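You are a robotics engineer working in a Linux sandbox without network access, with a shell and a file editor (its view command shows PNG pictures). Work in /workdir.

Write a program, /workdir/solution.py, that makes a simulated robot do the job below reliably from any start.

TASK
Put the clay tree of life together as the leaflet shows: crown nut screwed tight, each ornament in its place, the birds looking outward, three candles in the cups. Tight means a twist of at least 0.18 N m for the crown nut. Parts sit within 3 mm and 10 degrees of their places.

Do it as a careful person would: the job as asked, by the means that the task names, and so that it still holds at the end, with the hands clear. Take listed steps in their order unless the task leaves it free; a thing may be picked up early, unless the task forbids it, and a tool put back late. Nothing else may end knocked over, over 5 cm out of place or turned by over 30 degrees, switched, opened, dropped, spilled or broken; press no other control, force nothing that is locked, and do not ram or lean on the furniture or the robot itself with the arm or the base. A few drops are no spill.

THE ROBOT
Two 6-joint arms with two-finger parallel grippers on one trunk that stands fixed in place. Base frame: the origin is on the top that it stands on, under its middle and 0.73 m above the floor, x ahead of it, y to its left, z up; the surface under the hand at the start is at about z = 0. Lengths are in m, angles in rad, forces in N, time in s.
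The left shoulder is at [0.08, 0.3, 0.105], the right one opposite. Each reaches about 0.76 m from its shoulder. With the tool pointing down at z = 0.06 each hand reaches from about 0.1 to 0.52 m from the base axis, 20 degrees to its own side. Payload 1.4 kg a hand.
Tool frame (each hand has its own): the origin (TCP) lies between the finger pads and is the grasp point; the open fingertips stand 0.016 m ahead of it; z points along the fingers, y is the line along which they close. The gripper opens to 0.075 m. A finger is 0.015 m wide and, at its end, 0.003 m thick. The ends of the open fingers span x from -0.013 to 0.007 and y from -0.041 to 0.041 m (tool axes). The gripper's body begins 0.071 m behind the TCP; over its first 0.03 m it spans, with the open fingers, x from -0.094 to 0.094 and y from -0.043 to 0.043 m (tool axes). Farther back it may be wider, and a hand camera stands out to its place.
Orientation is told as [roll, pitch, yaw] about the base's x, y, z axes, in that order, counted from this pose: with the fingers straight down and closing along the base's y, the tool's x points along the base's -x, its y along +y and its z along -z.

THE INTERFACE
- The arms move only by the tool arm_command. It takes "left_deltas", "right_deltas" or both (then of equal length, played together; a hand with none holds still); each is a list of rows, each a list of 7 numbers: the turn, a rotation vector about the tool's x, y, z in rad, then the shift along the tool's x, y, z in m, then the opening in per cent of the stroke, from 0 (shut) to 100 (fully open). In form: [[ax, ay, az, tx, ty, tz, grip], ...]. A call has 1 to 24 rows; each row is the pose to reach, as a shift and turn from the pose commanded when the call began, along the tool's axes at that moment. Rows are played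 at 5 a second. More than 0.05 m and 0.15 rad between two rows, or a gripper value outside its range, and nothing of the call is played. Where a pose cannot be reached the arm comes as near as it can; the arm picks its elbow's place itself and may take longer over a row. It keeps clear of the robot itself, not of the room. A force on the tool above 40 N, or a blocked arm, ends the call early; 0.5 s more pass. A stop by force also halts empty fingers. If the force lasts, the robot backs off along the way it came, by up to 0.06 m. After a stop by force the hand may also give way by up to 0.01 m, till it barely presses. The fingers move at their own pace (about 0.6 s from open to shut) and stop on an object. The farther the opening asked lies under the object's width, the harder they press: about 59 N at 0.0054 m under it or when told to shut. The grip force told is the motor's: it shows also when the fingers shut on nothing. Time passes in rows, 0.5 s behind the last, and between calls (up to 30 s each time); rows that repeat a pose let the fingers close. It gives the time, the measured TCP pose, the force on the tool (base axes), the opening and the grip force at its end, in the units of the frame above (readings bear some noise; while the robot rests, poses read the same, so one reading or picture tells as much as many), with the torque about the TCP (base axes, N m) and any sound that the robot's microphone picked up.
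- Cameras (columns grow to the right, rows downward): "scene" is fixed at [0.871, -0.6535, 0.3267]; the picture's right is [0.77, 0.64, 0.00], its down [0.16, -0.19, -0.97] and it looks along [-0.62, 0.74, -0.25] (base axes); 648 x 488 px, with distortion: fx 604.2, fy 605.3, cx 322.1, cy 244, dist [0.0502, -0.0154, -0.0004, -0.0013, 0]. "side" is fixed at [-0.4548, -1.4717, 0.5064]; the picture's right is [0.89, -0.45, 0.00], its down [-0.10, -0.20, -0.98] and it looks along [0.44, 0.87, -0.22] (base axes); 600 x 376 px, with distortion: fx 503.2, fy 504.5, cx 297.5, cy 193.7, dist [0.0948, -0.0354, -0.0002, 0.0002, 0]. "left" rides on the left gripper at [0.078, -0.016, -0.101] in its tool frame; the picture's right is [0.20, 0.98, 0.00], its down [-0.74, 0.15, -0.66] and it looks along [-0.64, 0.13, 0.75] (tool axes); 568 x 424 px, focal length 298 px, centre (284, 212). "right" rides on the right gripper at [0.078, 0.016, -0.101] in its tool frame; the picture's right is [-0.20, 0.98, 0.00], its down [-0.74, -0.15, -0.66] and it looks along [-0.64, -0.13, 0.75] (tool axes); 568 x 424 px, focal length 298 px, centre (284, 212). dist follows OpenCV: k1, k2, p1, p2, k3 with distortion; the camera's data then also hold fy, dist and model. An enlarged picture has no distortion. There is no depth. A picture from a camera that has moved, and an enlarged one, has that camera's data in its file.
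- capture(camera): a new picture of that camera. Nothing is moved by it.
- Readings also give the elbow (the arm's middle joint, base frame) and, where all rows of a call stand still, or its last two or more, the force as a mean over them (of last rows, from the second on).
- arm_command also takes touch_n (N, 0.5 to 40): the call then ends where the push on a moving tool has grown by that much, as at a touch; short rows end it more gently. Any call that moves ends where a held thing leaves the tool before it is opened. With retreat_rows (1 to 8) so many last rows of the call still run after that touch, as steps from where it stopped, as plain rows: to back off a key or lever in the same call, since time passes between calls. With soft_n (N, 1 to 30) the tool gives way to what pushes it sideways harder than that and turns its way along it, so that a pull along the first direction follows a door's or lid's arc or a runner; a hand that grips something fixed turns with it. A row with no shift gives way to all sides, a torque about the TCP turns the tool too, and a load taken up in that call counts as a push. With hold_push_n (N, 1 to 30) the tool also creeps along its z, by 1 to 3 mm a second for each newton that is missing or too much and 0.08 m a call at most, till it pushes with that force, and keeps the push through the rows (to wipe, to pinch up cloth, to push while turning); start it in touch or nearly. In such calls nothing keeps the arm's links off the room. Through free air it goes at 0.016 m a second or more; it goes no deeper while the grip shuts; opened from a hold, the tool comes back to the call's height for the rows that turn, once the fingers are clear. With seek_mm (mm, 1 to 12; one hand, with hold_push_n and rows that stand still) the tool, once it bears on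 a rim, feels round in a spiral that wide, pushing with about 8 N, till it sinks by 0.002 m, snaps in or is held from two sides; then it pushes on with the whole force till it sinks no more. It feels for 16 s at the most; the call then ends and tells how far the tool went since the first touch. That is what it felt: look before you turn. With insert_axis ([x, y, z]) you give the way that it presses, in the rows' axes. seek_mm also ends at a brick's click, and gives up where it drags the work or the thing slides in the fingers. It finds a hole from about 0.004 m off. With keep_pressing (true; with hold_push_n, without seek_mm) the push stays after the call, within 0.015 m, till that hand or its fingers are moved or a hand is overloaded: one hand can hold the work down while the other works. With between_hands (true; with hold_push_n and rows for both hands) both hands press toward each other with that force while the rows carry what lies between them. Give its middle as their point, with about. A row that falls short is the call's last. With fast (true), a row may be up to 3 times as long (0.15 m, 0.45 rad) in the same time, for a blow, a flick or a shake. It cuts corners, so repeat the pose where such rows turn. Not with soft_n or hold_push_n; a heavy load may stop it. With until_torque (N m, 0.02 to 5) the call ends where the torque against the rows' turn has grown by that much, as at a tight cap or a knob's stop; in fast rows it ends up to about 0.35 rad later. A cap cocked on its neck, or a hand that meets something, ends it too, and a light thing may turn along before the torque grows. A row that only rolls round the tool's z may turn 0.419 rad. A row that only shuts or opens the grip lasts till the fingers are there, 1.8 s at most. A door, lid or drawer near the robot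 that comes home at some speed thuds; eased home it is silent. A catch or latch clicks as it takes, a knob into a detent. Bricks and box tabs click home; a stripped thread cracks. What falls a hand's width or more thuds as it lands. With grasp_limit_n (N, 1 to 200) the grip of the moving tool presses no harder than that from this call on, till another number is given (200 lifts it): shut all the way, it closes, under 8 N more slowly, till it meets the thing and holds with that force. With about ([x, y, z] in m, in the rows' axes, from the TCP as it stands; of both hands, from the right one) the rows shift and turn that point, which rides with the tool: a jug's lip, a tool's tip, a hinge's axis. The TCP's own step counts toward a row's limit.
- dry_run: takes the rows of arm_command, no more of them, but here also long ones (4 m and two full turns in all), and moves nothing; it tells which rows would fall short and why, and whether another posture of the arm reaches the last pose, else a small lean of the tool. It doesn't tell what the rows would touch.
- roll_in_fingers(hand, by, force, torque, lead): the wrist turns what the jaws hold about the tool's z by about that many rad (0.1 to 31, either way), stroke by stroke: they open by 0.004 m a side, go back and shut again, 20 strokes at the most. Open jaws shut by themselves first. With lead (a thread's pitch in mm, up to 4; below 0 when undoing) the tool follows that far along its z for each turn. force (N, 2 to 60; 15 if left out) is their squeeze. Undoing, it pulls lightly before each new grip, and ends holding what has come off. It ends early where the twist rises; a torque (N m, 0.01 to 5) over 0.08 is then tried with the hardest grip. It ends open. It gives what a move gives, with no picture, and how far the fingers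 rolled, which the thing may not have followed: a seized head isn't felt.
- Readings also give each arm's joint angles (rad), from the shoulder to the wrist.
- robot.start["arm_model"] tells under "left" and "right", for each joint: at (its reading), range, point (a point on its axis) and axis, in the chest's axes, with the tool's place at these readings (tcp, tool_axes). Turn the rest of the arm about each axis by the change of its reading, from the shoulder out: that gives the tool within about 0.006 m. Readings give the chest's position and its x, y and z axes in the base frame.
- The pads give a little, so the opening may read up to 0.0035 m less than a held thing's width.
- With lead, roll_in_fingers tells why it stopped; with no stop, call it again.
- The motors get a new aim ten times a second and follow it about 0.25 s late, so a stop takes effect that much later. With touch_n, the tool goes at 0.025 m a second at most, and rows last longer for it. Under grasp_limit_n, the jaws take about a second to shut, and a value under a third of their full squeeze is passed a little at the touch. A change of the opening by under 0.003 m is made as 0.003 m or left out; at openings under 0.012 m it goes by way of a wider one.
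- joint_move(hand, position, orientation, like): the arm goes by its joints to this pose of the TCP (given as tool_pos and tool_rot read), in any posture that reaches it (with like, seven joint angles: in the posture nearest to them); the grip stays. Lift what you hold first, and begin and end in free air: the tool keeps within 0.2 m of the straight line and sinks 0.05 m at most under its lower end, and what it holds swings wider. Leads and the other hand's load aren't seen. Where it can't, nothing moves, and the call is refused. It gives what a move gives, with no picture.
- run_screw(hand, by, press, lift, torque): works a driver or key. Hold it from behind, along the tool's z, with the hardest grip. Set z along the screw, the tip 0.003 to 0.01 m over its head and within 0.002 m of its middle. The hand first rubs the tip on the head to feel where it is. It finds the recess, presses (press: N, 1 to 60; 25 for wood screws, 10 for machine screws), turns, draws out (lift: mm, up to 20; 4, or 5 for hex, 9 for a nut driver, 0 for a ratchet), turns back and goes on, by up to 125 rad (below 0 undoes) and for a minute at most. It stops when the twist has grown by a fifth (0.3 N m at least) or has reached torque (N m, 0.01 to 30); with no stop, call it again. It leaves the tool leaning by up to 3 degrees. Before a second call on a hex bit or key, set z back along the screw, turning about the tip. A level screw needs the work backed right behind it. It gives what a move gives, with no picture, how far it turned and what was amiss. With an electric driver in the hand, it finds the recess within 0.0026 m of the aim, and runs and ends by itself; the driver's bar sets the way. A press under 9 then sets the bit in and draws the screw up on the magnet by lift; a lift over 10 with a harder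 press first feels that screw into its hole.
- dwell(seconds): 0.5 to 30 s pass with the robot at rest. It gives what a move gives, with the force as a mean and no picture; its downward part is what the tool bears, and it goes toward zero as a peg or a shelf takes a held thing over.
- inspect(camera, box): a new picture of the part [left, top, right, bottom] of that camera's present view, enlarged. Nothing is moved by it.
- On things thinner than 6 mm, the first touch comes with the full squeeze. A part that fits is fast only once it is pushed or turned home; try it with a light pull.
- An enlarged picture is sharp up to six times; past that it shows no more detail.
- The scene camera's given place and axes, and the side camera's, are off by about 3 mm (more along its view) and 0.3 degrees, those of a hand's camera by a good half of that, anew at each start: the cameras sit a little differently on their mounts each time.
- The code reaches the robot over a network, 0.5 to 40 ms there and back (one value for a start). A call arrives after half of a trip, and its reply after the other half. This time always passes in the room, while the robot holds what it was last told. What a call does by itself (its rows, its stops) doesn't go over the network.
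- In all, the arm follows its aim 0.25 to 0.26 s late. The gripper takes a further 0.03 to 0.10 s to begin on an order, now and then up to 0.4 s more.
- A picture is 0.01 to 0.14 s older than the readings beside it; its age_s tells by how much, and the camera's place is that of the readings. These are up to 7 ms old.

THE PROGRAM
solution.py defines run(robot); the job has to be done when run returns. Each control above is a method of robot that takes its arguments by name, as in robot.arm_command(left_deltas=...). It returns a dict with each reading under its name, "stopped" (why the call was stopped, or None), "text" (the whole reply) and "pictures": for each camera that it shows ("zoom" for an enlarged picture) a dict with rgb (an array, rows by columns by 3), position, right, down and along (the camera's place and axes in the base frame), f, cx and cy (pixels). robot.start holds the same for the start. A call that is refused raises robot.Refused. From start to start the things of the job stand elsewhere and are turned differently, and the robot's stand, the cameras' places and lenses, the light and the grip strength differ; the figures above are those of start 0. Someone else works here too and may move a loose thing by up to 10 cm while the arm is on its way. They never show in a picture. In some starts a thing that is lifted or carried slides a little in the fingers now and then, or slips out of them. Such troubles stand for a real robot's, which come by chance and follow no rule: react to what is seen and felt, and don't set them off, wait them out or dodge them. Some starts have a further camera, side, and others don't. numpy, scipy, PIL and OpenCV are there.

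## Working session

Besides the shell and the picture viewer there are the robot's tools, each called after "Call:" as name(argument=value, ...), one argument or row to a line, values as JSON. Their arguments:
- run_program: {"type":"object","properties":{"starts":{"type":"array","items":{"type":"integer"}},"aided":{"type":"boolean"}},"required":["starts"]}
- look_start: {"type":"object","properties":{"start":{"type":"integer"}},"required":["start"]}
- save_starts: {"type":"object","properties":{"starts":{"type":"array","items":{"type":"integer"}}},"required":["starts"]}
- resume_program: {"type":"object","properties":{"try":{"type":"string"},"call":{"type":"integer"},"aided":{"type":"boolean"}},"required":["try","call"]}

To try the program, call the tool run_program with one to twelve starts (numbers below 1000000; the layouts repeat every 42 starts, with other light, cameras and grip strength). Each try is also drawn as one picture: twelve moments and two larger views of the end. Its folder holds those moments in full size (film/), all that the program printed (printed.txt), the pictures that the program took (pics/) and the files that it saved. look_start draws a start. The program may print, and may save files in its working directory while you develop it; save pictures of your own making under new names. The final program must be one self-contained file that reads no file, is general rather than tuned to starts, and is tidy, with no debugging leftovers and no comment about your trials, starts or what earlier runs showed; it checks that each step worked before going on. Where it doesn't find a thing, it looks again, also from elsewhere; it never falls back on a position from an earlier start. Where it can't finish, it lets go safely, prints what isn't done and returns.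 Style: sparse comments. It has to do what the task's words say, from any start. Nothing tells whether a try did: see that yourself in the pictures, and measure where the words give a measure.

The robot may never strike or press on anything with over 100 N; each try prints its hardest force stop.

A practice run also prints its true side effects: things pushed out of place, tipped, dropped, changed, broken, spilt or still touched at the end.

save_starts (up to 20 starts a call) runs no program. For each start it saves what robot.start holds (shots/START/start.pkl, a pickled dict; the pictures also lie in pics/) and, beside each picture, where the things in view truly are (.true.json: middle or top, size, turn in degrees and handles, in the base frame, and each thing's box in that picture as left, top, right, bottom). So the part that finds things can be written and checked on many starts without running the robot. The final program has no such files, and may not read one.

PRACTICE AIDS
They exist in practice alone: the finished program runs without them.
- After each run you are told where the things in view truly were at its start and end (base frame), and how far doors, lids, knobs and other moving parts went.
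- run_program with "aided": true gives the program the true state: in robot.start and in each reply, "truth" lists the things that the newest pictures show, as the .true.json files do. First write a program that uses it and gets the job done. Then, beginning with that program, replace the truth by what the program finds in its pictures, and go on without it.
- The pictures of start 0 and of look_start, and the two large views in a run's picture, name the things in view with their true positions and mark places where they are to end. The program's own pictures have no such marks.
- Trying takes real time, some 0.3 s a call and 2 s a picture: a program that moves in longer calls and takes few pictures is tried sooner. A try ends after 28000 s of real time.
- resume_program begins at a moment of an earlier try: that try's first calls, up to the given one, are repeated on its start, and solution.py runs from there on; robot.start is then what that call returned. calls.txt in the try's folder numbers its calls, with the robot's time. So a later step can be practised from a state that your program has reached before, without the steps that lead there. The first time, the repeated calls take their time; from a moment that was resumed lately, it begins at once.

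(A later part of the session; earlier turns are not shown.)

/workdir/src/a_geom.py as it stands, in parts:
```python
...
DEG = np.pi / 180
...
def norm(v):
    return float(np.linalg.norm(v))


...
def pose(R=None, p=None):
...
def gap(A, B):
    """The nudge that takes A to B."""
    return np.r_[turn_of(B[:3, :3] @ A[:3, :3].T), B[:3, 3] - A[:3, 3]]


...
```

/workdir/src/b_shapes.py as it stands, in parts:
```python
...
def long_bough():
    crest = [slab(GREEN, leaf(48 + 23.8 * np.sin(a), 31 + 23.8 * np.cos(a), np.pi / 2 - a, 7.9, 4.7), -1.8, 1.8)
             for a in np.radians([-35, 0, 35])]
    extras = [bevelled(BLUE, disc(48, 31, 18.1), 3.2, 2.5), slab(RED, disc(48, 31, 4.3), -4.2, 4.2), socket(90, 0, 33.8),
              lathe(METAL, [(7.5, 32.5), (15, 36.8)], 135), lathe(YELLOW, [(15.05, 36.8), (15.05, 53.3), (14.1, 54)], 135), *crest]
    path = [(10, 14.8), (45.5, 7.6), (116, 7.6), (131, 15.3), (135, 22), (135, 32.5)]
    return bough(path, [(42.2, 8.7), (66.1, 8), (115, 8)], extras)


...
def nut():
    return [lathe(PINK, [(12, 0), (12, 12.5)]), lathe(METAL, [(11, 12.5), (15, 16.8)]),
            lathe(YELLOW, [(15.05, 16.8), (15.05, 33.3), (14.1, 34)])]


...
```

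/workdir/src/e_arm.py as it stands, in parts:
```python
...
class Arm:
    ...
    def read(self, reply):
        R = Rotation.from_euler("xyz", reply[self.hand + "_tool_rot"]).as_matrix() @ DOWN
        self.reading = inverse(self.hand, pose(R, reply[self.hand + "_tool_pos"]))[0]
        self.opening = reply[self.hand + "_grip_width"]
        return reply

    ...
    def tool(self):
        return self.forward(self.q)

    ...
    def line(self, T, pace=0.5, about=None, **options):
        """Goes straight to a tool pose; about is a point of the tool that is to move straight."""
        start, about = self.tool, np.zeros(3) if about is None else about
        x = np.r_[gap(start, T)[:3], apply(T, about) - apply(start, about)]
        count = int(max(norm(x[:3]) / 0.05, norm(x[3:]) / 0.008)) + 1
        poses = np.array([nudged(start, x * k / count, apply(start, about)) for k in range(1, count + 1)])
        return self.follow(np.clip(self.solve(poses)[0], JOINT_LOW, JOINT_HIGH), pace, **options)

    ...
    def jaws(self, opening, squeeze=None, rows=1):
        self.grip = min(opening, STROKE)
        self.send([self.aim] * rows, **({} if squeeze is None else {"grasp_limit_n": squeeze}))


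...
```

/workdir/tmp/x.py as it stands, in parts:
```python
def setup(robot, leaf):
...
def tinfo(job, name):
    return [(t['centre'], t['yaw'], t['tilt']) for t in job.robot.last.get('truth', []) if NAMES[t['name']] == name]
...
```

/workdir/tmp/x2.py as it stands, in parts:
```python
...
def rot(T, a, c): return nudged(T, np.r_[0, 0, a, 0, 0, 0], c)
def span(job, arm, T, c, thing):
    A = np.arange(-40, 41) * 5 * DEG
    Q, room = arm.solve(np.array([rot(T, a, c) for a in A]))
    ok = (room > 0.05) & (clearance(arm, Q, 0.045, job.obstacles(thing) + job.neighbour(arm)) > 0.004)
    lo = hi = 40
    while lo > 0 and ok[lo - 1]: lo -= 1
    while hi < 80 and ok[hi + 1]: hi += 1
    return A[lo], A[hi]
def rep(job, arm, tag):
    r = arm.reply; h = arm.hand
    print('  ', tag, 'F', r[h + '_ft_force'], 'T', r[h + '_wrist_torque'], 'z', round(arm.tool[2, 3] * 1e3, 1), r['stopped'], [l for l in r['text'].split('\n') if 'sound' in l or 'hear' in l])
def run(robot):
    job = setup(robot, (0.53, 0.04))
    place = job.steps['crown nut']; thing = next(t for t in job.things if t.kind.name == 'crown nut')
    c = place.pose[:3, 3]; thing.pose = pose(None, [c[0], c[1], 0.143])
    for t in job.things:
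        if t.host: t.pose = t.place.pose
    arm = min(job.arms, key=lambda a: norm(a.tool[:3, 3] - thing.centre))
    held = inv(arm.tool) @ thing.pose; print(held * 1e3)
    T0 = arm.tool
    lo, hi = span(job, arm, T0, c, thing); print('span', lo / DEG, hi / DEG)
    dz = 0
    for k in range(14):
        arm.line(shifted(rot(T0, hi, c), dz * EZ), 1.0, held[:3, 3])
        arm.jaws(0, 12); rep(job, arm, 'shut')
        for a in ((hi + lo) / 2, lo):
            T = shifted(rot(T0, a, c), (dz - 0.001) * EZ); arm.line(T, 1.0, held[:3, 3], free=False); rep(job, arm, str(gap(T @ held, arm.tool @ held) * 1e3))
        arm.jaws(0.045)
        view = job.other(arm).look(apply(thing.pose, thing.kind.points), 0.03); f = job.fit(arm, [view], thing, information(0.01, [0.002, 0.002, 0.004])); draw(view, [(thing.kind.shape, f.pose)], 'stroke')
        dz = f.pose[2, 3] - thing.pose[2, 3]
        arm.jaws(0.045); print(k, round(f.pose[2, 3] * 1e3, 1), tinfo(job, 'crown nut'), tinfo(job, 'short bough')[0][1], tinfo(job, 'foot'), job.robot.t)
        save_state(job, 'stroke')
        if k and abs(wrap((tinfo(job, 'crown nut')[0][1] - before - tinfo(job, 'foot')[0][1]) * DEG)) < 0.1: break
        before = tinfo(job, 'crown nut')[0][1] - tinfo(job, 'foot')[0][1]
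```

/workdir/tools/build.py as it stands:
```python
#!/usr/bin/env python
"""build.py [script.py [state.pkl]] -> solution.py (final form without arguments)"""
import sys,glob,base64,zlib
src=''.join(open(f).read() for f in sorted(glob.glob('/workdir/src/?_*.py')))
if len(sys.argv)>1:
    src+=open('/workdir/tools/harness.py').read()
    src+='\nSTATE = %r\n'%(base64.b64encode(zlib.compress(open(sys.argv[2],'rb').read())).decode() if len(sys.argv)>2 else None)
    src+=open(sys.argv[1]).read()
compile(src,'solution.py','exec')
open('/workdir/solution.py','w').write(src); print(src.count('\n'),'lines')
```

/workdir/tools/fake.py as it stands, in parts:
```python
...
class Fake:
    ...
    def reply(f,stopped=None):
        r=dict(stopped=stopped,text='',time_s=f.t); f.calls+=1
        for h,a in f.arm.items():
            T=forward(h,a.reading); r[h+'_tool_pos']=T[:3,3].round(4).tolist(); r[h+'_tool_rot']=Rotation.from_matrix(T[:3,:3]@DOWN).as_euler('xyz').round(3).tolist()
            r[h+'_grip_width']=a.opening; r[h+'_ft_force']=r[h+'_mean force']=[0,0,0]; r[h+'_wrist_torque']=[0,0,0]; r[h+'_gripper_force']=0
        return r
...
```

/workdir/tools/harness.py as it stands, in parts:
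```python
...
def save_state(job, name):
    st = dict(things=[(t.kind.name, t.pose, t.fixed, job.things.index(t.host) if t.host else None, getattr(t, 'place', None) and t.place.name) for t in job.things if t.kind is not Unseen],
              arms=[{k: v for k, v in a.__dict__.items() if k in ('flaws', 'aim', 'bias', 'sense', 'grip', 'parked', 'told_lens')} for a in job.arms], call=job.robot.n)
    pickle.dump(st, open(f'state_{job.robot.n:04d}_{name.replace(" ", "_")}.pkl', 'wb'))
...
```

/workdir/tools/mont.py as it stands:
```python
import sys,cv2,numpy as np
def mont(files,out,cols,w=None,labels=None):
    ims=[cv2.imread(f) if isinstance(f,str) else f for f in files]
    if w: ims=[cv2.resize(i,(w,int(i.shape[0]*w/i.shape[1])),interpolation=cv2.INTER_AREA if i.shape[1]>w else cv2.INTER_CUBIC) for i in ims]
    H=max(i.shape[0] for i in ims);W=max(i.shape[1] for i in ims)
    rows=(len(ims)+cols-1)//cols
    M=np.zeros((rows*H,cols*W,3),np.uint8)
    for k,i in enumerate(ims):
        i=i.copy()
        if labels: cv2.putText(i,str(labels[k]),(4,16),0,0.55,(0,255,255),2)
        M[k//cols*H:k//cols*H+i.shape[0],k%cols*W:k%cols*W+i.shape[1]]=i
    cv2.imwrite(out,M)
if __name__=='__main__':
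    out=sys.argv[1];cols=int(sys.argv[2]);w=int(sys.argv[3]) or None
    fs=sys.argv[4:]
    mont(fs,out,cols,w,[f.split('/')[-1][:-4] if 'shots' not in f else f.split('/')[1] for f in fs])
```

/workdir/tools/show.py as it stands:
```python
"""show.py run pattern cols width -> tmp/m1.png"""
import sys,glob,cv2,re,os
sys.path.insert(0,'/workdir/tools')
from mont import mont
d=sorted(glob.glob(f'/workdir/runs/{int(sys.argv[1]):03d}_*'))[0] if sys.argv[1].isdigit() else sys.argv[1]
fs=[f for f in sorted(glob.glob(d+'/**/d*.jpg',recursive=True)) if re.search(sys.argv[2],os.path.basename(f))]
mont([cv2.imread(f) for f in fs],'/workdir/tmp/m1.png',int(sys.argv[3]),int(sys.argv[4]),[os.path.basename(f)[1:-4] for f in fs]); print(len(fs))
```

Call:
resume_program(
  try="017_start35",
  call=249,
  aided=true,
)

```text
start 35: the program ran to its end; ended at 514 s after 100 calls; force stops 0; side effects: none; picture: runs/019_start35/film.png
truly, at the start (base frame, m): tree foot middle [0.307, 0.025, 0.075], turned -89.0 degrees; long bough middle [0.475, 0.262, 0.031], turned -95.0 degrees; trunk bead middle [0.459, -0.274, 0.018], turned -9.0 degrees; short bough middle [0.439, -0.109, 0.021], turned -166.0 degrees; clay cactus middle [0.135, 0.194, 0.026], turned -169.0 degrees; clay pomegranate middle [0.268, 0.424, 0.02], turned -46.0 degrees; clay flower middle [0.465, -0.015, 0.016], turned -59.0 degrees; clay bird middle [0.34, 0.454, 0.007], turned -121.0 degrees; clay bird middle [0.153, 0.317, 0.007], turned -143.0 degrees; clay flower middle [0.38, 0.209, 0.016], turned -171.0 degrees; clay cactus middle [0.4, 0.344, 0.026], turned 34.0 degrees; clay pomegranate middle [0.172, 0.336, 0.02], turned -19.0 degrees; purple candle middle [0.553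, -0.252, 0.034], turned 141.0 degrees; purple candle middle [0.185, 0.048, 0.034], turned -27.0 degrees; purple candle middle [0.174, -0.383, 0.034], turned 48.0 degrees; crown nut middle [0.2, -0.13, 0.017], turned -4.0 degrees
truly, at the end (base frame, m): tree foot middle [0.307, 0.025, 0.075], turned -89.0 degrees; long bough middle [0.308, 0.024, 0.081], turned -90.0 degrees; trunk bead middle [0.307, 0.024, 0.094], turned 44.0 degrees; short bough middle [0.307, 0.025, 0.133], turned 90.0 degrees; clay cactus middle [0.348, 0.061, 0.047], turned -166.0 degrees; clay pomegranate middle [0.266, 0.06, 0.041], turned -90.0 degrees; clay flower middle [0.465, -0.015, 0.016], turned -59.0 degrees; clay bird middle [0.34, 0.454, 0.007], turned -121.0 degrees; clay bird middle [0.153, 0.317, 0.007], turned -143.0 degrees; clay flower middle [0.38, 0.209, 0.016], turned -171.0 degrees; clay cactus middle [0.4, 0.344, 0.026], turned 34.0 degrees; clay pomegranate middle [0.172, 0.336, 0.02], turned -19.0 degrees; purple candle middle [0.553, -0.252, 0.034], turned 141.0 degrees; purple candle middle [0.185, 0.048, 0.034], turned -27.0 degrees; purple candle middle [0.174, -0.383, 0.034], turned 48.0 degrees; crown nut middle [0.307, 0.025, 0.155], turned 90.0 degrees
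0.05] z 164.0 None []
6 138.4 [([0.307, 0.025, 0.158], 15.0, 0)] 91.0 [([0.307, 0.025, 0.075], -89.0, 0)] 405.2
   shut F [-1.2, 1.2, -0.2] T [-0.11, -0.03, -0.02] z 163.5 None []
   [-1.9 -9.5 18.6  1.8  0.3  0.9] F [0.1, -1.3, 4.2] T [0.04, 0.07, 0.07] z 163.3 None []
   [ 0.5 -3.1 16.6  1.1 -0.8  0.6] F [-1.4, 0.1, 0.4] T [0.09, 0.02, 0.06] z 162.9 None []
7 137.5 [([0.307, 0.025, 0.157], -130.0, 0)] 91.0 [([0.307, 0.025, 0.075], -89.0, 0)] 420.5
   shut F [0.9, -1.0, 5.2] T [0.03, 0.01, -0.03] z 162.8 None []
   [-0.4 -8.2 18.6  1.9  0.   0.7] F [0.7, -2.0, 2.8] T [0.05, -0.02, 0.06] z 162.2 None []
   [-2.  -3.3 13.3  1.  -0.7  0.3] F [-1.6, 1.5, -1.5] T [0.05, 0.05, 0.04] z 161.7 None []
8 137.2 [([0.307, 0.025, 0.157], 86.0, 0)] 91.0 [([0.307, 0.025, 0.075], -89.0, 0)] 435.9
   shut F [1.6, -2.2, 4.6] T [0.07, 0.08, -0.02] z 163.0 None []
   [-3.2 -2.  20.2  1.2  0.6  1.1] F [-1.0, 0.4, 0.1] T [-0.08, 0.04, 0.04] z 162.2 None []
   [ 0.8 -6.4 15.7  1.6 -0.1  0.4] F [-1.6, 0.7, 1.8] T [-0.03, -0.02, 0.0] z 161.6 None []
9 136.6 [([0.307, 0.025, 0.157], -53.0, 0)] 91.0 [([0.307, 0.025, 0.075], -89.0, 0)] 451.4
   shut F [0.9, -1.0, 1.3] T [-0.02, 0.0, -0.03] z 160.5 None []
   [ 1.7 -6.6 23.7  1.3  0.7 -0.5] F [-0.3, 1.9, -2.6] T [-0.07, 0.04, 0.06] z 160.1 None []
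   [ 9.9 -1.4 13.7  1.3 -0.  -0.6] F [-1.6, 0.0, -4.1] T [0.01, 0.03, 0.05] z 160.0 None []
10 135.9 [([0.307, 0.025, 0.156], 161.0, 0)] 91.0 [([0.307, 0.025, 0.075], -89.0, 0)] 466.9
   shut F [1.4, -0.7, 4.9] T [0.01, 0.04, 0.01] z 161.5 None []
   [-1.4 -4.1 20.3  1.3  1.   1.2] F [-0.5, 1.0, 1.6] T [-0.01, -0.01, 0.08] z 161.1 None []
   [ 2.3 -9.5 14.4  1.3  0.2  0.9] F [1.1, -1.1, 0.3] T [0.06, 0.07, 0.03] z 160.9 None []
11 135.2 [([0.307, 0.025, 0.156], 16.0, 0)] 90.0 [([0.307, 0.025, 0.075], -89.0, 0)] 482.4
   shut F [0.5, -1.8, 2.8] T [-0.01, 0.04, -0.04] z 160.3 None []
   [ 3.6 -2.2 19.   0.4  2.3  0.7] F [0.4, -0.6, 3.8] T [-0.02, 0.06, 0.09] z 159.9 None []
   [ 5.6 -6.2 16.4  2.   1.3  0. ] F [-1.2, 0.8, 0.5] T [0.07, 0.08, 0.08] z 159.2 None []
12 134.6 [([0.307, 0.025, 0.155], -129.0, 0)] 90.0 [([0.307, 0.025, 0.075], -89.0, 0)] 498.0
   shut F [1.9, -2.8, 5.4] T [0.0, 0.03, -0.06] z 160.2 None []
   [ -3.3 -10.5  14.6   1.6   0.5   0.5] F [-0.1, 1.2, 1.4] T [-0.05, 0.05, 0.08] z 159.0 None []
   [-0.3 -4.4 13.3  1.4 -0.1 -0.1] F [-0.2, 0.4, -0.7] T [0.0, 0.01, 0.08] z 158.5 None []
13 148.0 [([0.307, 0.025, 0.155], 90.0, 0)] 90.0 [([0.307, 0.025, 0.075], -89.0, 0)] 513.9
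```

```bash
cd /workdir; ls runs/019_start35 | tr '\n' ' '; head -30 runs/019_start35/printed.txt; python tools/show.py 019_start35 'd0(01|05|10|12|13|14)' 3 520
```

```text
calls.txt d001_stroke.jpg d002_stroke.jpg d003_stroke.jpg d004_stroke.jpg d005_stroke.jpg d006_stroke.jpg d007_stroke.jpg d008_stroke.jpg d009_stroke.jpg d010_stroke.jpg d011_stroke.jpg d012_stroke.jpg d013_stroke.jpg d014_stroke.jpg film film.png pics printed.txt solution.py state_0258_stroke.pkl state_0265_stroke.pkl state_0272_stroke.pkl state_0279_stroke.pkl state_0286_stroke.pkl state_0293_stroke.pkl state_0300_stroke.pkl state_0307_stroke.pkl state_0314_stroke.pkl state_0321_stroke.pkl state_0328_stroke.pkl state_0335_stroke.pkl state_0342_stroke.pkl state_0349_stroke.pkl [[ 301.7  890.1 -341.6    6.1]
 [ 948.1 -317.9    8.9    0.6]
 [-100.7 -326.6 -939.8   24.4]
 [   0.     0.     0.  1000. ]]
span -14.999999999999998 130.0
   shut F [-1.0, 0.3, 0.9] T [-0.02, -0.02, 0.03] z 168.2 None []
   [ 6.3 -2.5 19.7  0.7  1.   1.1] F [2.7, -1.2, 2.6] T [-0.01, 0.11, 0.02] z 168.1 None []
   [-0.3 -4.3 13.2  1.9  0.2  0.5] F [-1.7, -0.3, -0.5] T [0.08, 0.02, 0.05] z 167.5 None []
0 142.6 [([0.307, 0.025, 0.16], 161.0, 0)] 91.0 [([0.307, 0.025, 0.075], -89.0, 0)] 312.5
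   shut F [-0.3, -0.9, -0.1] T [0.02, 0.02, -0.05] z 167.1 None []
   [-0.3 -0.6 17.6  0.9  0.9  0.2] F [2.3, -0.8, 1.8] T [0.02, 0.04, 0.05] z 166.7 None []
   [ 1.8 -1.1 10.6  1.5  0.  -0. ] F [-1.0, -0.2, 0.5] T [0.06, 0.02, 0.07] z 166.5 None []
1 141.9 [([0.307, 0.025, 0.16], 15.0, 0)] 91.0 [([0.307, 0.025, 0.075], -89.0, 0)] 328.0
   shut F [-1.1, 1.9, 0.5] T [-0.03, -0.04, 0.0] z 166.9 None []
   [ 3.6 -2.3 20.   1.1  0.7  1.3] F [2.8, -1.0, 2.4] T [0.01, 0.05, 0.04] z 167.2 None []
   [ 1.6 -1.4 15.7  1.6 -0.1  0.6] F [-0.2, 0.5, 0.1] T [0.06, 0.04, 0.07] z 166.5 None []
2 141.3 [([0.307, 0.025, 0.159], -129.0, 0)] 91.0 [([0.307, 0.025, 0.075], -89.0, 0)] 343.3
   shut F [1.6, -1.2, 0.6] T [-0.03, 0.01, -0.01] z 166.4 None []
   [ 5.8 -7.8 18.   1.   1.1  0.2] F [0.6, -0.6, 2.8] T [-0.06, -0.02, 0.07] z 165.5 None []
   [ 4.1 -5.  11.4  1.4 -0.1 -0.1] F [-1.6, 0.9, -0.5] T [0.05, 0.06, 0.01] z 165.3 None []
3 140.6 [([0.307, 0.025, 0.159], 87.0, 0)] 91.0 [([0.307, 0.025, 0.075], -89.0, 0)] 358.7
   shut F [-0.4, 0.9, 0.5] T [-0.04, -0.02, 0.0] z 165.6 None []
   [ 6.7  0.4 17.   0.5  1.9  0.6] F [-1.3, 0.7, -0.4] T [0.0, 0.0, 0.09] z 165.2 None []
   [ 1.8 -1.  11.5  2.1  1.2  0.3] F [-1.5, 0.5, -1.6] T [0.02, 0.0, 0.04] z 164.9 None []
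4 139.8 [([0.307, 0.025, 0.159], -55.0, 0)] 91.0 [([0.307, 0.025, 0.075], -89.0, 0)] 374.4
   shut F [-0.7, 1.3, 0.4] T [-0.05, -0.04, 0.01] z 164.2 None []
   [ 3.5 -2.5 23.   1.7  0.5  0.5] F [-1.1, 2.4, -2.3] T [-0.09, 0.04, 0.08] z 164.3 None []
   [ 3.7  2.  22.9  1.4 -0.1  0.4] F [-1.4, 0.5, -1.0] T [0.1, 0.08, 0.07] z 164.2 None []
5 139.0 [([0.307, 0.025, 0.158], 161.0, 0)] 91.0 [([0.307, 0.025, 0.075], -89.0, 0)] 389.7
   shut F [-1.4, 1.4, -0.1] T [0.0, -0.01, -0.02] z 164.7 None []Traceback (most recent call last):
  File "/workdir/tools/show.py", line 7, in <module>
    mont([cv2.imread(f) for f in fs],'/workdir/tmp/m1.png',int(sys.argv[3]),int(sys.argv[4]),[os.path.basename(f)[1:-4] for f in fs]); print(len(fs))
    ~~~~^^^^^^^^^^^^^^^^^^^^^^^^^^^^^^^^^^^^^^^^^^^^^^^^^^^^^^^^^^^^^^^^^^^^^^^^^^^^^^^^^^^^^^^^^^^^^^^^^^^^^^^^^^^^^^^^^^^^^^^^^^^^^
  File "/workdir/tools/mont.py", line 5, in mont
    H=max(i.shape[0] for i in ims);W=max(i.shape[1] for i in ims)
ValueError: max() iterable argument is empty
```

View /workdir/tmp/m1.png

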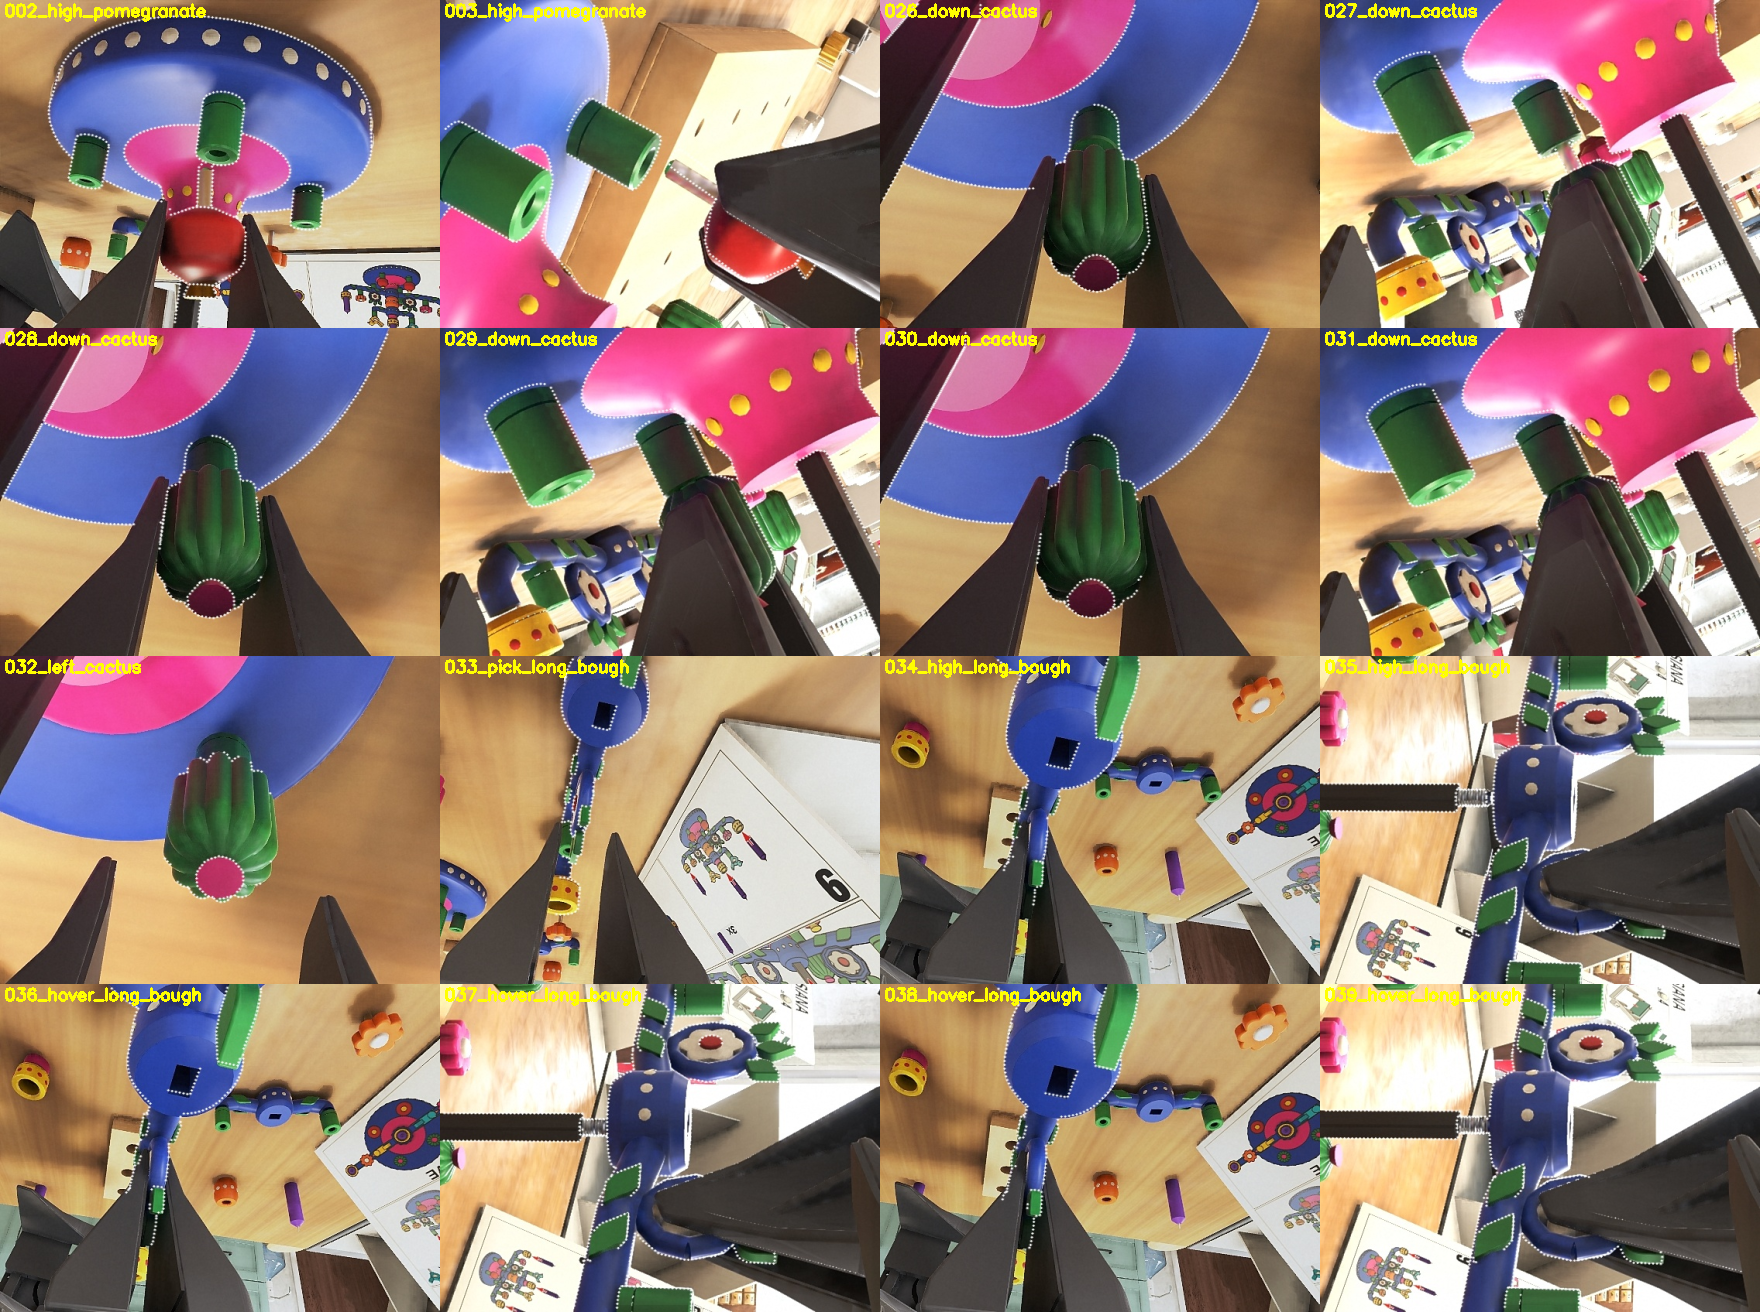

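```bash
cd /workdir; cat tools/show.py; python tools/show.py 19 'd0(01|05|10|12|13|14)' 3 520
```

```text
"""show.py run pattern cols width -> tmp/m1.png"""
import sys,glob,cv2,re,os
sys.path.insert(0,'/workdir/tools')
from mont import mont
d=sorted(glob.glob(f'/workdir/runs/{int(sys.argv[1]):03d}_*'))[0] if sys.argv[1].isdigit() else sys.argv[1]
fs=[f for f in sorted(glob.glob(d+'/**/d*.jpg',recursive=True)) if re.search(sys.argv[2],os.path.basename(f))]
mont([cv2.imread(f) for f in fs],'/workdir/tmp/m1.png',int(sys.argv[3]),int(sys.argv[4]),[os.path.basename(f)[1:-4] for f in fs]); print(len(fs))
6
```

View /workdir/tmp/m1.png

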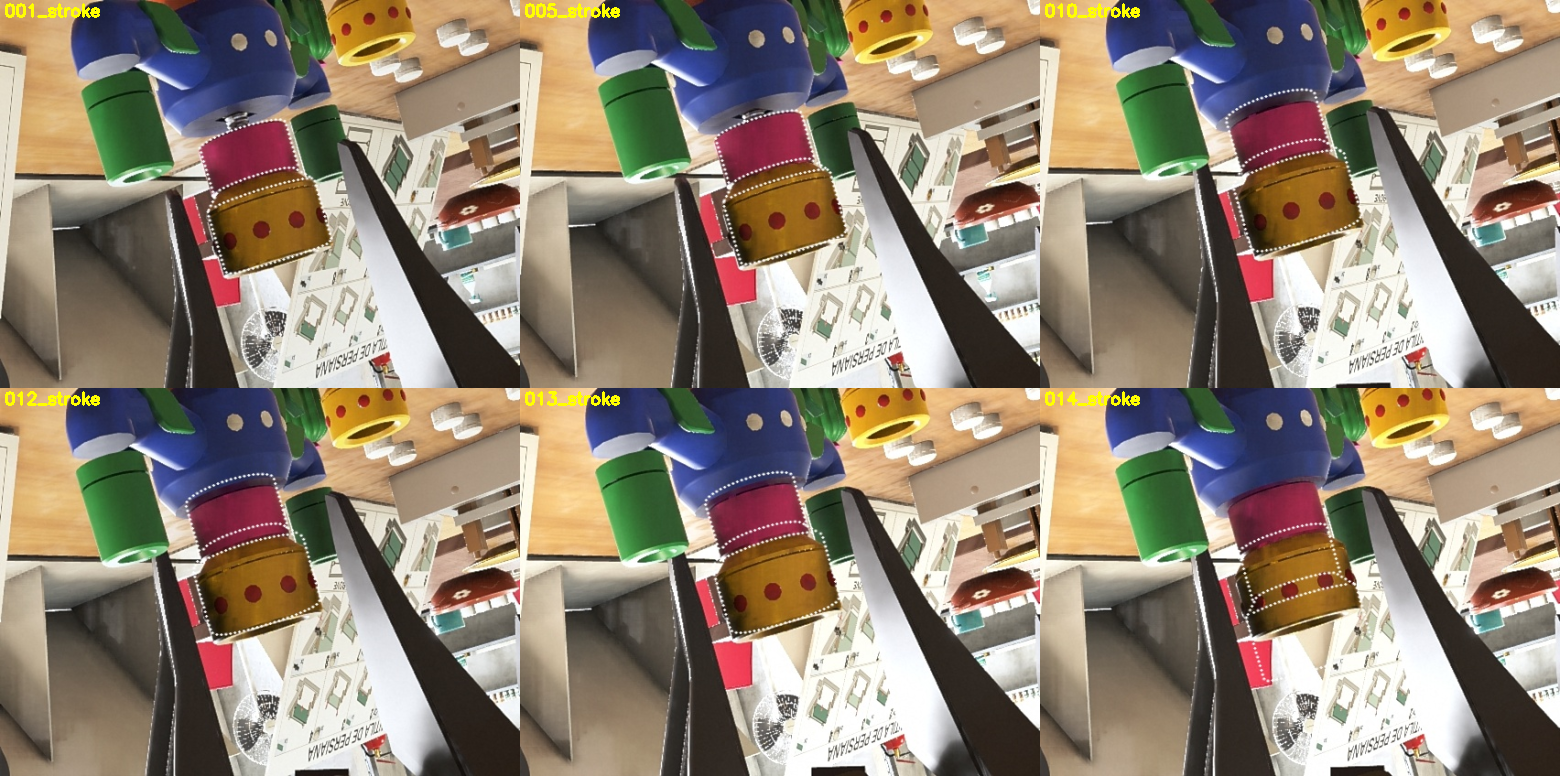

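```bash
cd /workdir; python tools/show.py 19 'd0(01|05|10|13)' 2 850
```

```text
4
```

View /workdir/tmp/m1.png

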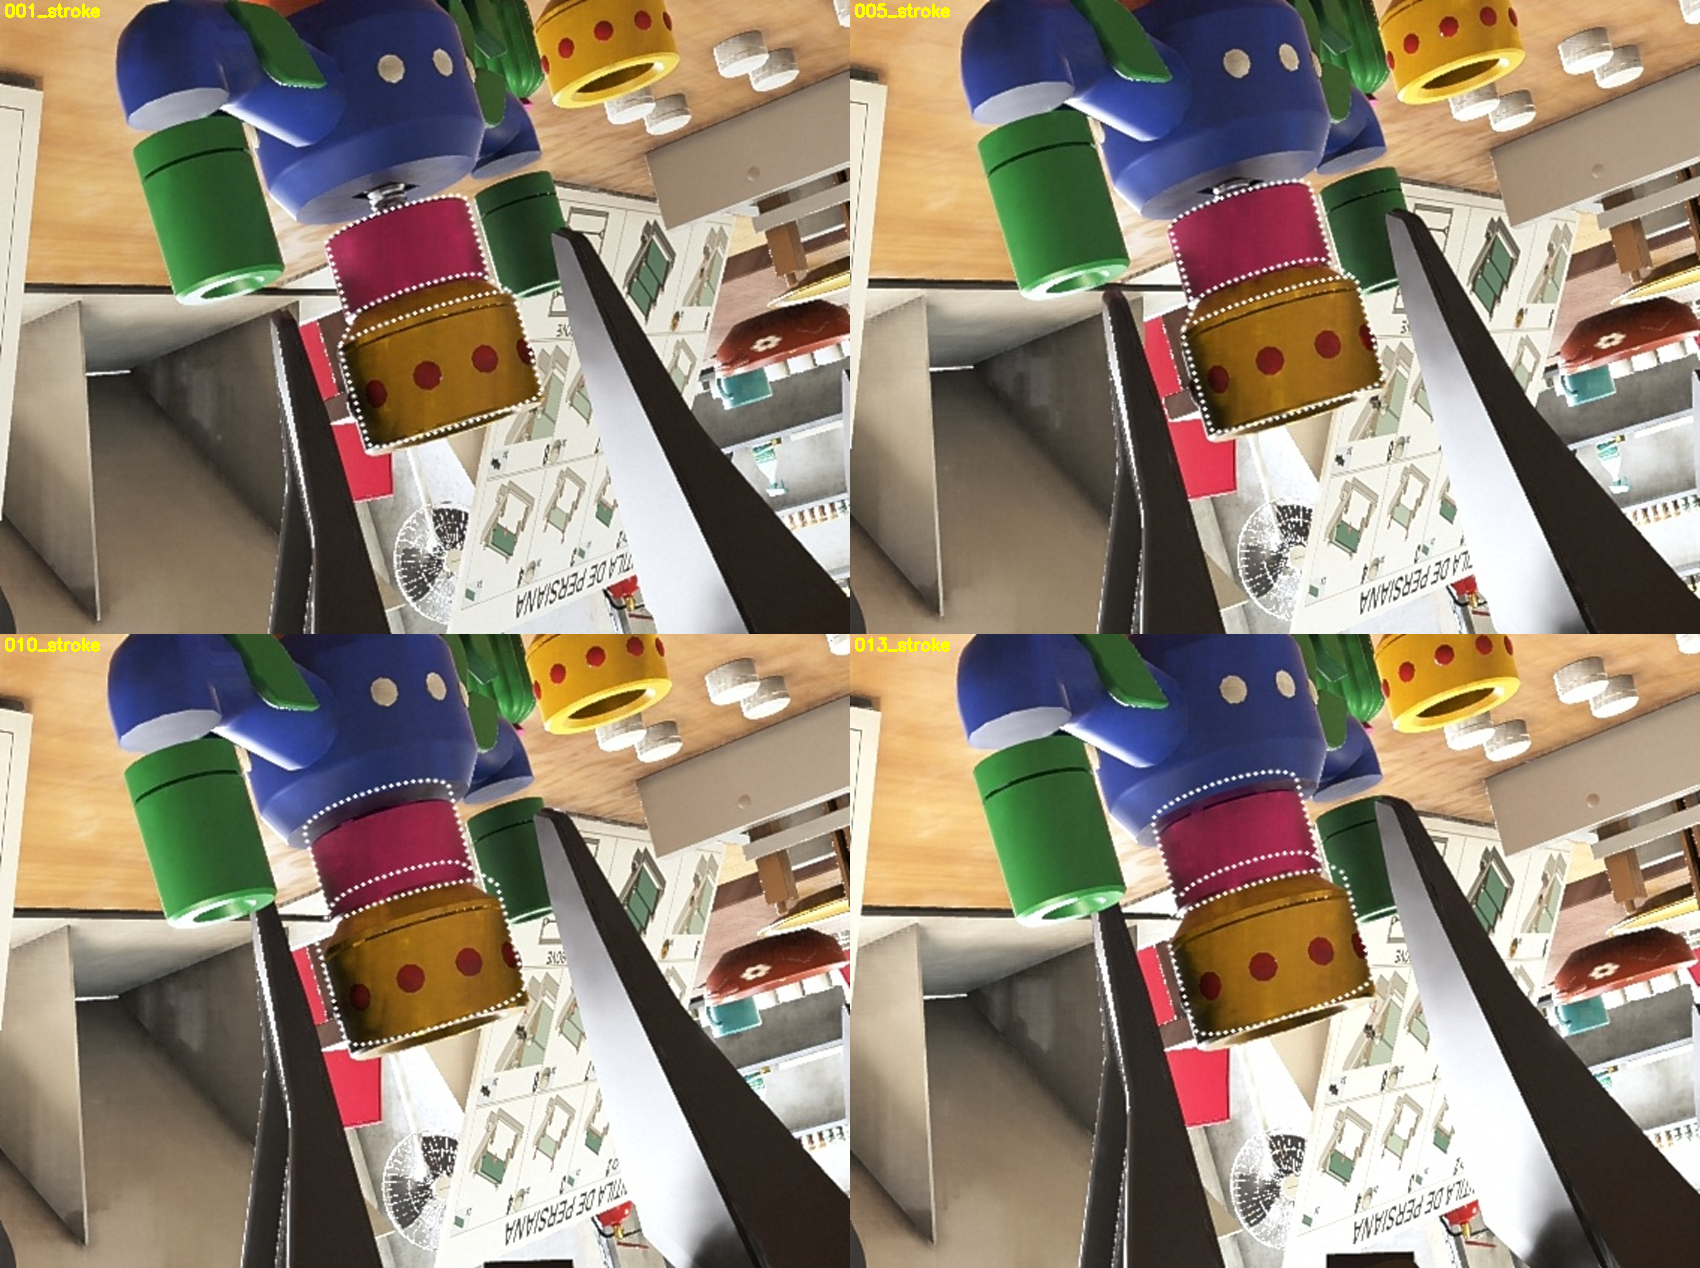

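```bash
cd /workdir; sed -i 's/lathe(METAL, \[(11, 12.5), (15, 16.8)\])/lathe(YELLOW, [(11, 12.5), (15, 16.8)])/; s/lathe(METAL, \[(7.5, 32.5), (15, 36.8)\], 135)/lathe(YELLOW, [(7.5, 32.5), (15, 36.8)], 135)/' src/b_shapes.py
python - <<'E'
s=open('tmp/x2.py').read()
s=s[:s.index('def run(robot)')]+'''def run(robot):
    job = setup(robot, (0.53, 0.04))
    place = job.steps['crown nut']; thing = next(t for t in job.things if t.kind.name == 'crown nut')
    c = place.pose[:3, 3]; thing.pose = pose(None, [c[0], c[1], 0.138])
    for t in job.things:
        if t.host: t.pose = t.place.pose
    arm = min(job.arms, key=lambda a: norm(a.tool[:3, 3] - thing.centre))
    T0 = arm.tool; T0[2, 3] = 0.163
    held = inv(T0) @ thing.pose; print(held[:3, 3] * 1e3)
    lo, hi = span(job, arm, T0, c, thing); print('span', lo / DEG, hi / DEG)
    for k in range(3):
        arm.line(rot(T0, hi, c), 1.0, held[:3, 3])
        arm.jaws(0, 12); rep(job, arm, 'shut'); save_state(job, 'shut')
        for a in np.arange(hi - 20 * DEG, lo, -20 * DEG):
            T = rot(T0, a, c); arm.line(T, 1.0, held[:3, 3], free=False); r = arm.reply
            print(round(a / DEG), gap(T @ held, arm.tool @ held)[2:] * 1e3, r[arm.hand + '_wrist_torque'], r['stopped'], tinfo(job, 'crown nut')[0][1], tinfo(job, 'short bough')[0][1], tinfo(job, 'foot')[0][1], r.get('sound', ''))
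        arm.jaws(0.045); save_state(job, 'stroke')
        if abs(tinfo(job, 'foot')[0][1] + 89) > 3: break
    print(arm.reply['text'])
'''
open('tmp/x2.py','w').write(s)
E
cat tmp/xlib.py tmp/x2.py > tmp/x.py; python tools/build.py tmp/x.py runs/019_start35/state_0349_stroke.pkl
```

```text
1327 lines
```

Call:
resume_program(
  try="019_start35",
  call=349,
  aided=true,
)

```text
start 35: the program ran to its end; ended at 577 s after 32 calls; force stops 0; side effects: none; picture: runs/020_start35/film.png
truly, at the start (base frame, m): tree foot middle [0.307, 0.025, 0.075], turned -89.0 degrees; long bough middle [0.475, 0.262, 0.031], turned -95.0 degrees; trunk bead middle [0.459, -0.274, 0.018], turned -9.0 degrees; short bough middle [0.439, -0.109, 0.021], turned -166.0 degrees; clay cactus middle [0.135, 0.194, 0.026], turned -169.0 degrees; clay pomegranate middle [0.268, 0.424, 0.02], turned -46.0 degrees; clay flower middle [0.465, -0.015, 0.016], turned -59.0 degrees; clay bird middle [0.34, 0.454, 0.007], turned -121.0 degrees; clay bird middle [0.153, 0.317, 0.007], turned -143.0 degrees; clay flower middle [0.38, 0.209, 0.016], turned -171.0 degrees; clay cactus middle [0.4, 0.344, 0.026], turned 34.0 degrees; clay pomegranate middle [0.172, 0.336, 0.02], turned -19.0 degrees; purple candle middle [0.553, -0.252, 0.034], turned 141.0 degrees; purple candle middle [0.185, 0.048, 0.034], turned -27.0 degrees; purple candle middle [0.174, -0.383, 0.034], turned 48.0 degrees; crown nut middle [0.2, -0.13, 0.017], turned -4.0 degrees
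truly, at the end (base frame, m): tree foot middle [0.307, 0.025, 0.075], turned -90.0 degrees; long bough middle [0.307, 0.024, 0.081], turned -90.0 degrees; trunk bead middle [0.307, 0.024, 0.094], turned 44.0 degrees; short bough middle [0.307, 0.024, 0.133], turned 90.0 degrees; clay cactus middle [0.348, 0.061, 0.047], turned -166.0 degrees; clay pomegranate middle [0.266, 0.061, 0.041], turned -90.0 degrees; clay flower middle [0.465, -0.015, 0.016], turned -59.0 degrees; clay bird middle [0.34, 0.454, 0.007], turned -121.0 degrees; clay bird middle [0.153, 0.317, 0.007], turned -143.0 degrees; clay flower middle [0.38, 0.209, 0.016], turned -171.0 degrees; clay cactus middle [0.4, 0.344, 0.026], turned 34.0 degrees; clay pomegranate middle [0.172, 0.336, 0.02], turned -19.0 degrees; purple candle middle [0.553, -0.252, 0.034], turned 141.0 degrees; purple candle middle [0.185, 0.048, 0.034], turned -27.0 degrees; purple candle middle [0.174, -0.383, 0.034], turned 48.0 degrees; crown nut middle [0.307, 0.025, 0.155], turned 58.0 degrees
[ 5.3  1.5 24.7]
span 0.0 145.0
   shut F [1.6, -1.1, 4.3] T [0.04, 0.04, -0.04] z 163.1 None []
125 [23.4  0.8  2.  -0.3] [-0.08, -0.04, 0.13] None 76.0 90.0 -89.0 
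105 [38.1  0.7  1.3 -0.3] [0.0, 0.01, 0.28] None 60.0 90.0 -89.0 
85 [19.4  1.4  1.4 -0.7] [0.01, 0.03, 0.05] None 60.0 90.0 -89.0 
65 [28.8  1.9  0.4 -0.3] [-0.05, 0.02, 0.13] None 60.0 90.0 -89.0 
45 [26.4  2.6 -1.1 -0.5] [-0.01, 0.01, 0.18] None 60.0 90.0 -89.0 
25 [22.1  2.1 -0.4 -0.1] [0.01, -0.01, 0.08] None 59.0 90.0 -89.0 
5 [24.9  1.9  0.1 -0.1] [0.02, 0.02, 0.15] None 59.0 90.0 -90.0 
   shut F [1.7, -1.0, 3.0] T [-0.06, 0.04, -0.08] z 163.3 None []
125 [25.  -2.3  1.6 -0.2] [-0.06, -0.01, 0.16] None 59.0 90.0 -90.0 
105 [23.3 -1.1  2.8 -0.8] [0.02, -0.01, 0.21] None 59.0 90.0 -90.0 
85 [20.6 -1.3  4.2 -1.4] [0.03, 0.0, 0.05] None 59.0 90.0 -90.0 
65 [38.1  0.1  3.5 -1.6] [-0.05, -0.02, 0.22] None 59.0 90.0 -90.0 
45 [37.5  0.6  3.3 -1.3] [0.02, 0.03, 0.22] None 59.0 90.0 -90.0 
25 [27.9  1.8  6.4 -1.3] [0.02, -0.01, 0.14] None 59.0 90.0 -90.0 
5 [26.1  3.5  3.5 -1.6] [0.01, 0.03, 0.17] None 59.0 90.0 -90.0 
   shut F [-0.3, 2.7, 0.3] T [-0.07, -0.04, -0.02] z 161.8 None []
125 [28.7  1.3  2.  -0.8] [0.02, -0.01, 0.16] None 58.0 90.0 -90.0 
105 [37.6  2.4  0.8 -0.9] [0.0, 0.01, 0.22] None 58.0 90.0 -90.0 
85 [20.7  1.6  1.6 -0.6] [0.0, 0.0, 0.08] None 58.0 90.0 -90.0 
65 [31.5  1.1  0.9 -0.2] [-0.06, 0.02, 0.15] None 58.0 90.0 -90.0 
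45 [28.4  2.5 -1.  -0.2] [-0.01, 0.02, 0.16] None 58.0 90.0 -90.0 
25 [20.   2.3 -0.2 -0.4] [0.0, 0.03, 0.09] None 58.0 90.0 -90.0 
5 [24.   2.   0.1 -0.1] [0.03, 0.02, 0.16] None 58.0 90.0 -90.0 
time_s: 576.6
left_tool_pos: [0.3036, 0.0279, 0.1641]
left_tool_rot: [-0.009, -0.41, -2.037]
left_ft_force: [-0.2, -0.4, 0.7]
left_mean force: [-0.26, 0.06, -0.12]
left_wrist_torque: [0.02, 0.01, 0.02]
left_grip_width: 0.0445
left_gripper_force: 0.0
left_joint angles: [0.771, 0.314, 0.0, 1.292, 1.414, 1.178, -1.243]
left_elbow: [0.1327, 0.2288, 0.3561]
right_tool_pos: [0.2593, -0.0959, 0.2037]
right_tool_rot: [0.141, -0.983, 1.11]
right_ft_force: [0.4, 0.6, 0.7]
right_mean force: [0.11, 0.12, 0.07]
right_wrist_torque: [0.01, 0.01, -0.02]
right_grip_width: 0.075
right_gripper_force: 0.1
right_joint angles: [0.499, -0.508, 0.0, 2.136, 0.689, 0.944, -0.403]
right_elbow: [-0.035, -0.352, 0.3362]
left joints allow a turn about the tool's z of: [0.698, -3.491]
chest position: [0.0, -0.0, 0.1052]
chest axes: [[1.0, 0.0, 0.0], [0.0, 1.0, 0.0], [0.0, 0.0, 1.0]]
```

```bash
cd /workdir; ls runs/020_start35/*.pkl; python - <<'E'
s=open('tmp/x2.py').read()
s=s[:s.index('    for k in range(3)')]+'''    for n in (18, 26, 40):
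        arm.line(rot(T0, hi - 20 * DEG, c), 1.0, held[:3, 3])
        arm.jaws(0, n); rep(job, arm, 'shut %d' % n); print(arm.reply['left_gripper_force'])
        for a in hi - 20 * DEG - np.arange(1, 8) * 4 * DEG:
            T = rot(T0, a, c); arm.line(T, 0.5, held[:3, 3], free=False); r = arm.reply
            print(round(a / DEG), gap(T @ held, arm.tool @ held)[2:] * 1e3, r[arm.hand + '_wrist_torque'], r['stopped'], tinfo(job, 'crown nut')[0][1], tinfo(job, 'short bough')[0][1], tinfo(job, 'foot')[0][1], r.get('sound', ''))
        arm.jaws(0.045); save_state(job, 'stroke'); print('open', tinfo(job, 'crown nut')[0][1], tinfo(job, 'short bough')[0][1], tinfo(job, 'foot')[0][1])
        if abs(tinfo(job, 'foot')[0][1] + 89) > 20: break
'''
open('tmp/x2.py','w').write(s)
E
cat tmp/xlib.py tmp/x2.py > tmp/x.py; python tools/build.py tmp/x.py runs/020_start35/state_0381_stroke.pkl
```

```text
runs/020_start35/state_0353_shut.pkl
runs/020_start35/state_0361_stroke.pkl
runs/020_start35/state_0363_shut.pkl
runs/020_start35/state_0371_stroke.pkl
runs/020_start35/state_0373_shut.pkl
runs/020_start35/state_0381_stroke.pkl
1326 lines
```

Call:
resume_program(
  try="020_start35",
  call=381,
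  aided=true,
)

```text
start 35: the program ran to its end; ended at 625 s after 32 calls; force stops 0; side effects: none; picture: runs/021_start35/film.png
truly, at the start (base frame, m): tree foot middle [0.307, 0.025, 0.075], turned -89.0 degrees; long bough middle [0.475, 0.262, 0.031], turned -95.0 degrees; trunk bead middle [0.459, -0.274, 0.018], turned -9.0 degrees; short bough middle [0.439, -0.109, 0.021], turned -166.0 degrees; clay cactus middle [0.135, 0.194, 0.026], turned -169.0 degrees; clay pomegranate middle [0.268, 0.424, 0.02], turned -46.0 degrees; clay flower middle [0.465, -0.015, 0.016], turned -59.0 degrees; clay bird middle [0.34, 0.454, 0.007], turned -121.0 degrees; clay bird middle [0.153, 0.317, 0.007], turned -143.0 degrees; clay flower middle [0.38, 0.209, 0.016], turned -171.0 degrees; clay cactus middle [0.4, 0.344, 0.026], turned 34.0 degrees; clay pomegranate middle [0.172, 0.336, 0.02], turned -19.0 degrees; purple candle middle [0.553, -0.252, 0.034], turned 141.0 degrees; purple candle middle [0.185, 0.048, 0.034], turned -27.0 degrees; purple candle middle [0.174, -0.383, 0.034], turned 48.0 degrees; crown nut middle [0.2, -0.13, 0.017], turned -4.0 degrees
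truly, at the end (base frame, m): tree foot middle [0.308, 0.023, 0.075], turned -107.0 degrees; long bough middle [0.308, 0.023, 0.081], turned -107.0 degrees; trunk bead middle [0.308, 0.023, 0.094], turned 27.0 degrees; short bough middle [0.308, 0.023, 0.133], turned 73.0 degrees; clay cactus middle [0.358, 0.046, 0.047], turned 177.0 degrees; clay pomegranate middle [0.279, 0.069, 0.041], turned -107.0 degrees; clay flower middle [0.465, -0.015, 0.016], turned -59.0 degrees; clay bird middle [0.34, 0.454, 0.007], turned -121.0 degrees; clay bird middle [0.153, 0.317, 0.007], turned -143.0 degrees; clay flower middle [0.38, 0.209, 0.016], turned -171.0 degrees; clay cactus middle [0.4, 0.344, 0.026], turned 34.0 degrees; clay pomegranate middle [0.172, 0.336, 0.02], turned -19.0 degrees; purple candle middle [0.553, -0.252, 0.034], turned 141.0 degrees; purple candle middle [0.185, 0.048, 0.034], turned -27.0 degrees; purple candle middle [0.174, -0.383, 0.034], turned 48.0 degrees; crown nut middle [0.308, 0.023, 0.155], turned 32.0 degrees
[ 5.   1.  24.7]
span -5.0 140.0
   shut 18 F [0.7, -0.2, 1.7] T [-0.08, 0.03, 0.0] z 163.6 None []
15.7
116 [25.9  1.4  0.9  0.2] [0.01, 0.01, 0.14] None 58.0 90.0 -90.0 
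112 [25.6  0.9  0.9  0.2] [-0.01, 0.0, 0.12] None 58.0 90.0 -90.0 
108 [19.3  1.5  1.2 -0.1] [-0.02, 0.04, 0.12] None 58.0 90.0 -90.0 
104 [16.4  2.3  0.7  0. ] [0.01, 0.01, 0.04] None 58.0 90.0 -90.0 
100 [30.9  3.   0.5  0.1] [0.03, -0.03, 0.17] None 58.0 90.0 -90.0 
96 [38.2  2.4 -0.3  0. ] [-0.03, -0.03, 0.27] None 57.0 90.0 -90.0 
92 [37.3  2.  -0.3 -0.2] [-0.03, -0.03, 0.28] None 57.0 90.0 -90.0 
open 56.0 90.0 -90.0
   shut 26 F [-1.3, 2.0, 1.0] T [-0.11, -0.02, 0.02] z 162.2 None []
21.8
116 [35.5  0.9  0.3 -0.5] [-0.01, -0.04, 0.27] None 56.0 90.0 -90.0 
112 [33.9  1.   0.2 -0.8] [0.01, 0.02, 0.22] None 56.0 90.0 -90.0 
108 [29.3  1.2  0.7 -0.6] [-0.01, -0.02, 0.12] None 56.0 90.0 -90.0 
104 [20.4  1.8  0.4 -0.6] [-0.04, 0.02, 0.09] None 56.0 90.0 -90.0 
100 [29.1  2.4  0.6 -0.3] [0.09, -0.04, 0.17] None 56.0 90.0 -90.0 
96 [43.9  2.2 -0.2 -0.2] [0.0, -0.03, 0.3] None 55.0 90.0 -90.0 
92 [49.7  2.5 -0.9 -0.5] [0.03, -0.04, 0.37] None 53.0 89.0 -90.0 
open 53.0 89.0 -90.0
   shut 40 F [-1.5, 3.0, 0.1] T [-0.32, -0.02, 0.01] z 162.4 None []
36.5
116 [36.5  0.   0.8 -0.1] [-0.07, 0.01, 0.24] None 51.0 88.0 -91.0 
112 [44.5 -0.3  1.1 -0.1] [0.11, -0.05, 0.42] None 48.0 86.0 -93.0 
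108 [50.7  0.2 -0.6 -0.2] [-0.06, -0.01, 0.41] None 44.0 83.0 -96.0 
104 [49.5  0.6 -1.1 -0.1] [-0.07, 0.07, 0.39] None 41.0 80.0 -99.0 
100 [50.5  1.3 -0.8 -0.4] [0.03, -0.01, 0.39] None 37.0 78.0 -101.0 
96 [43.2  1.4 -1.1 -0.7] [-0.01, -0.03, 0.32] None 34.0 76.0 -104.0 
92 [47.9  1.  -1.5 -0.4] [-0.16, 0.1, 0.35] None 32.0 73.0 -107.0 
open 32.0 73.0 -107.0
```

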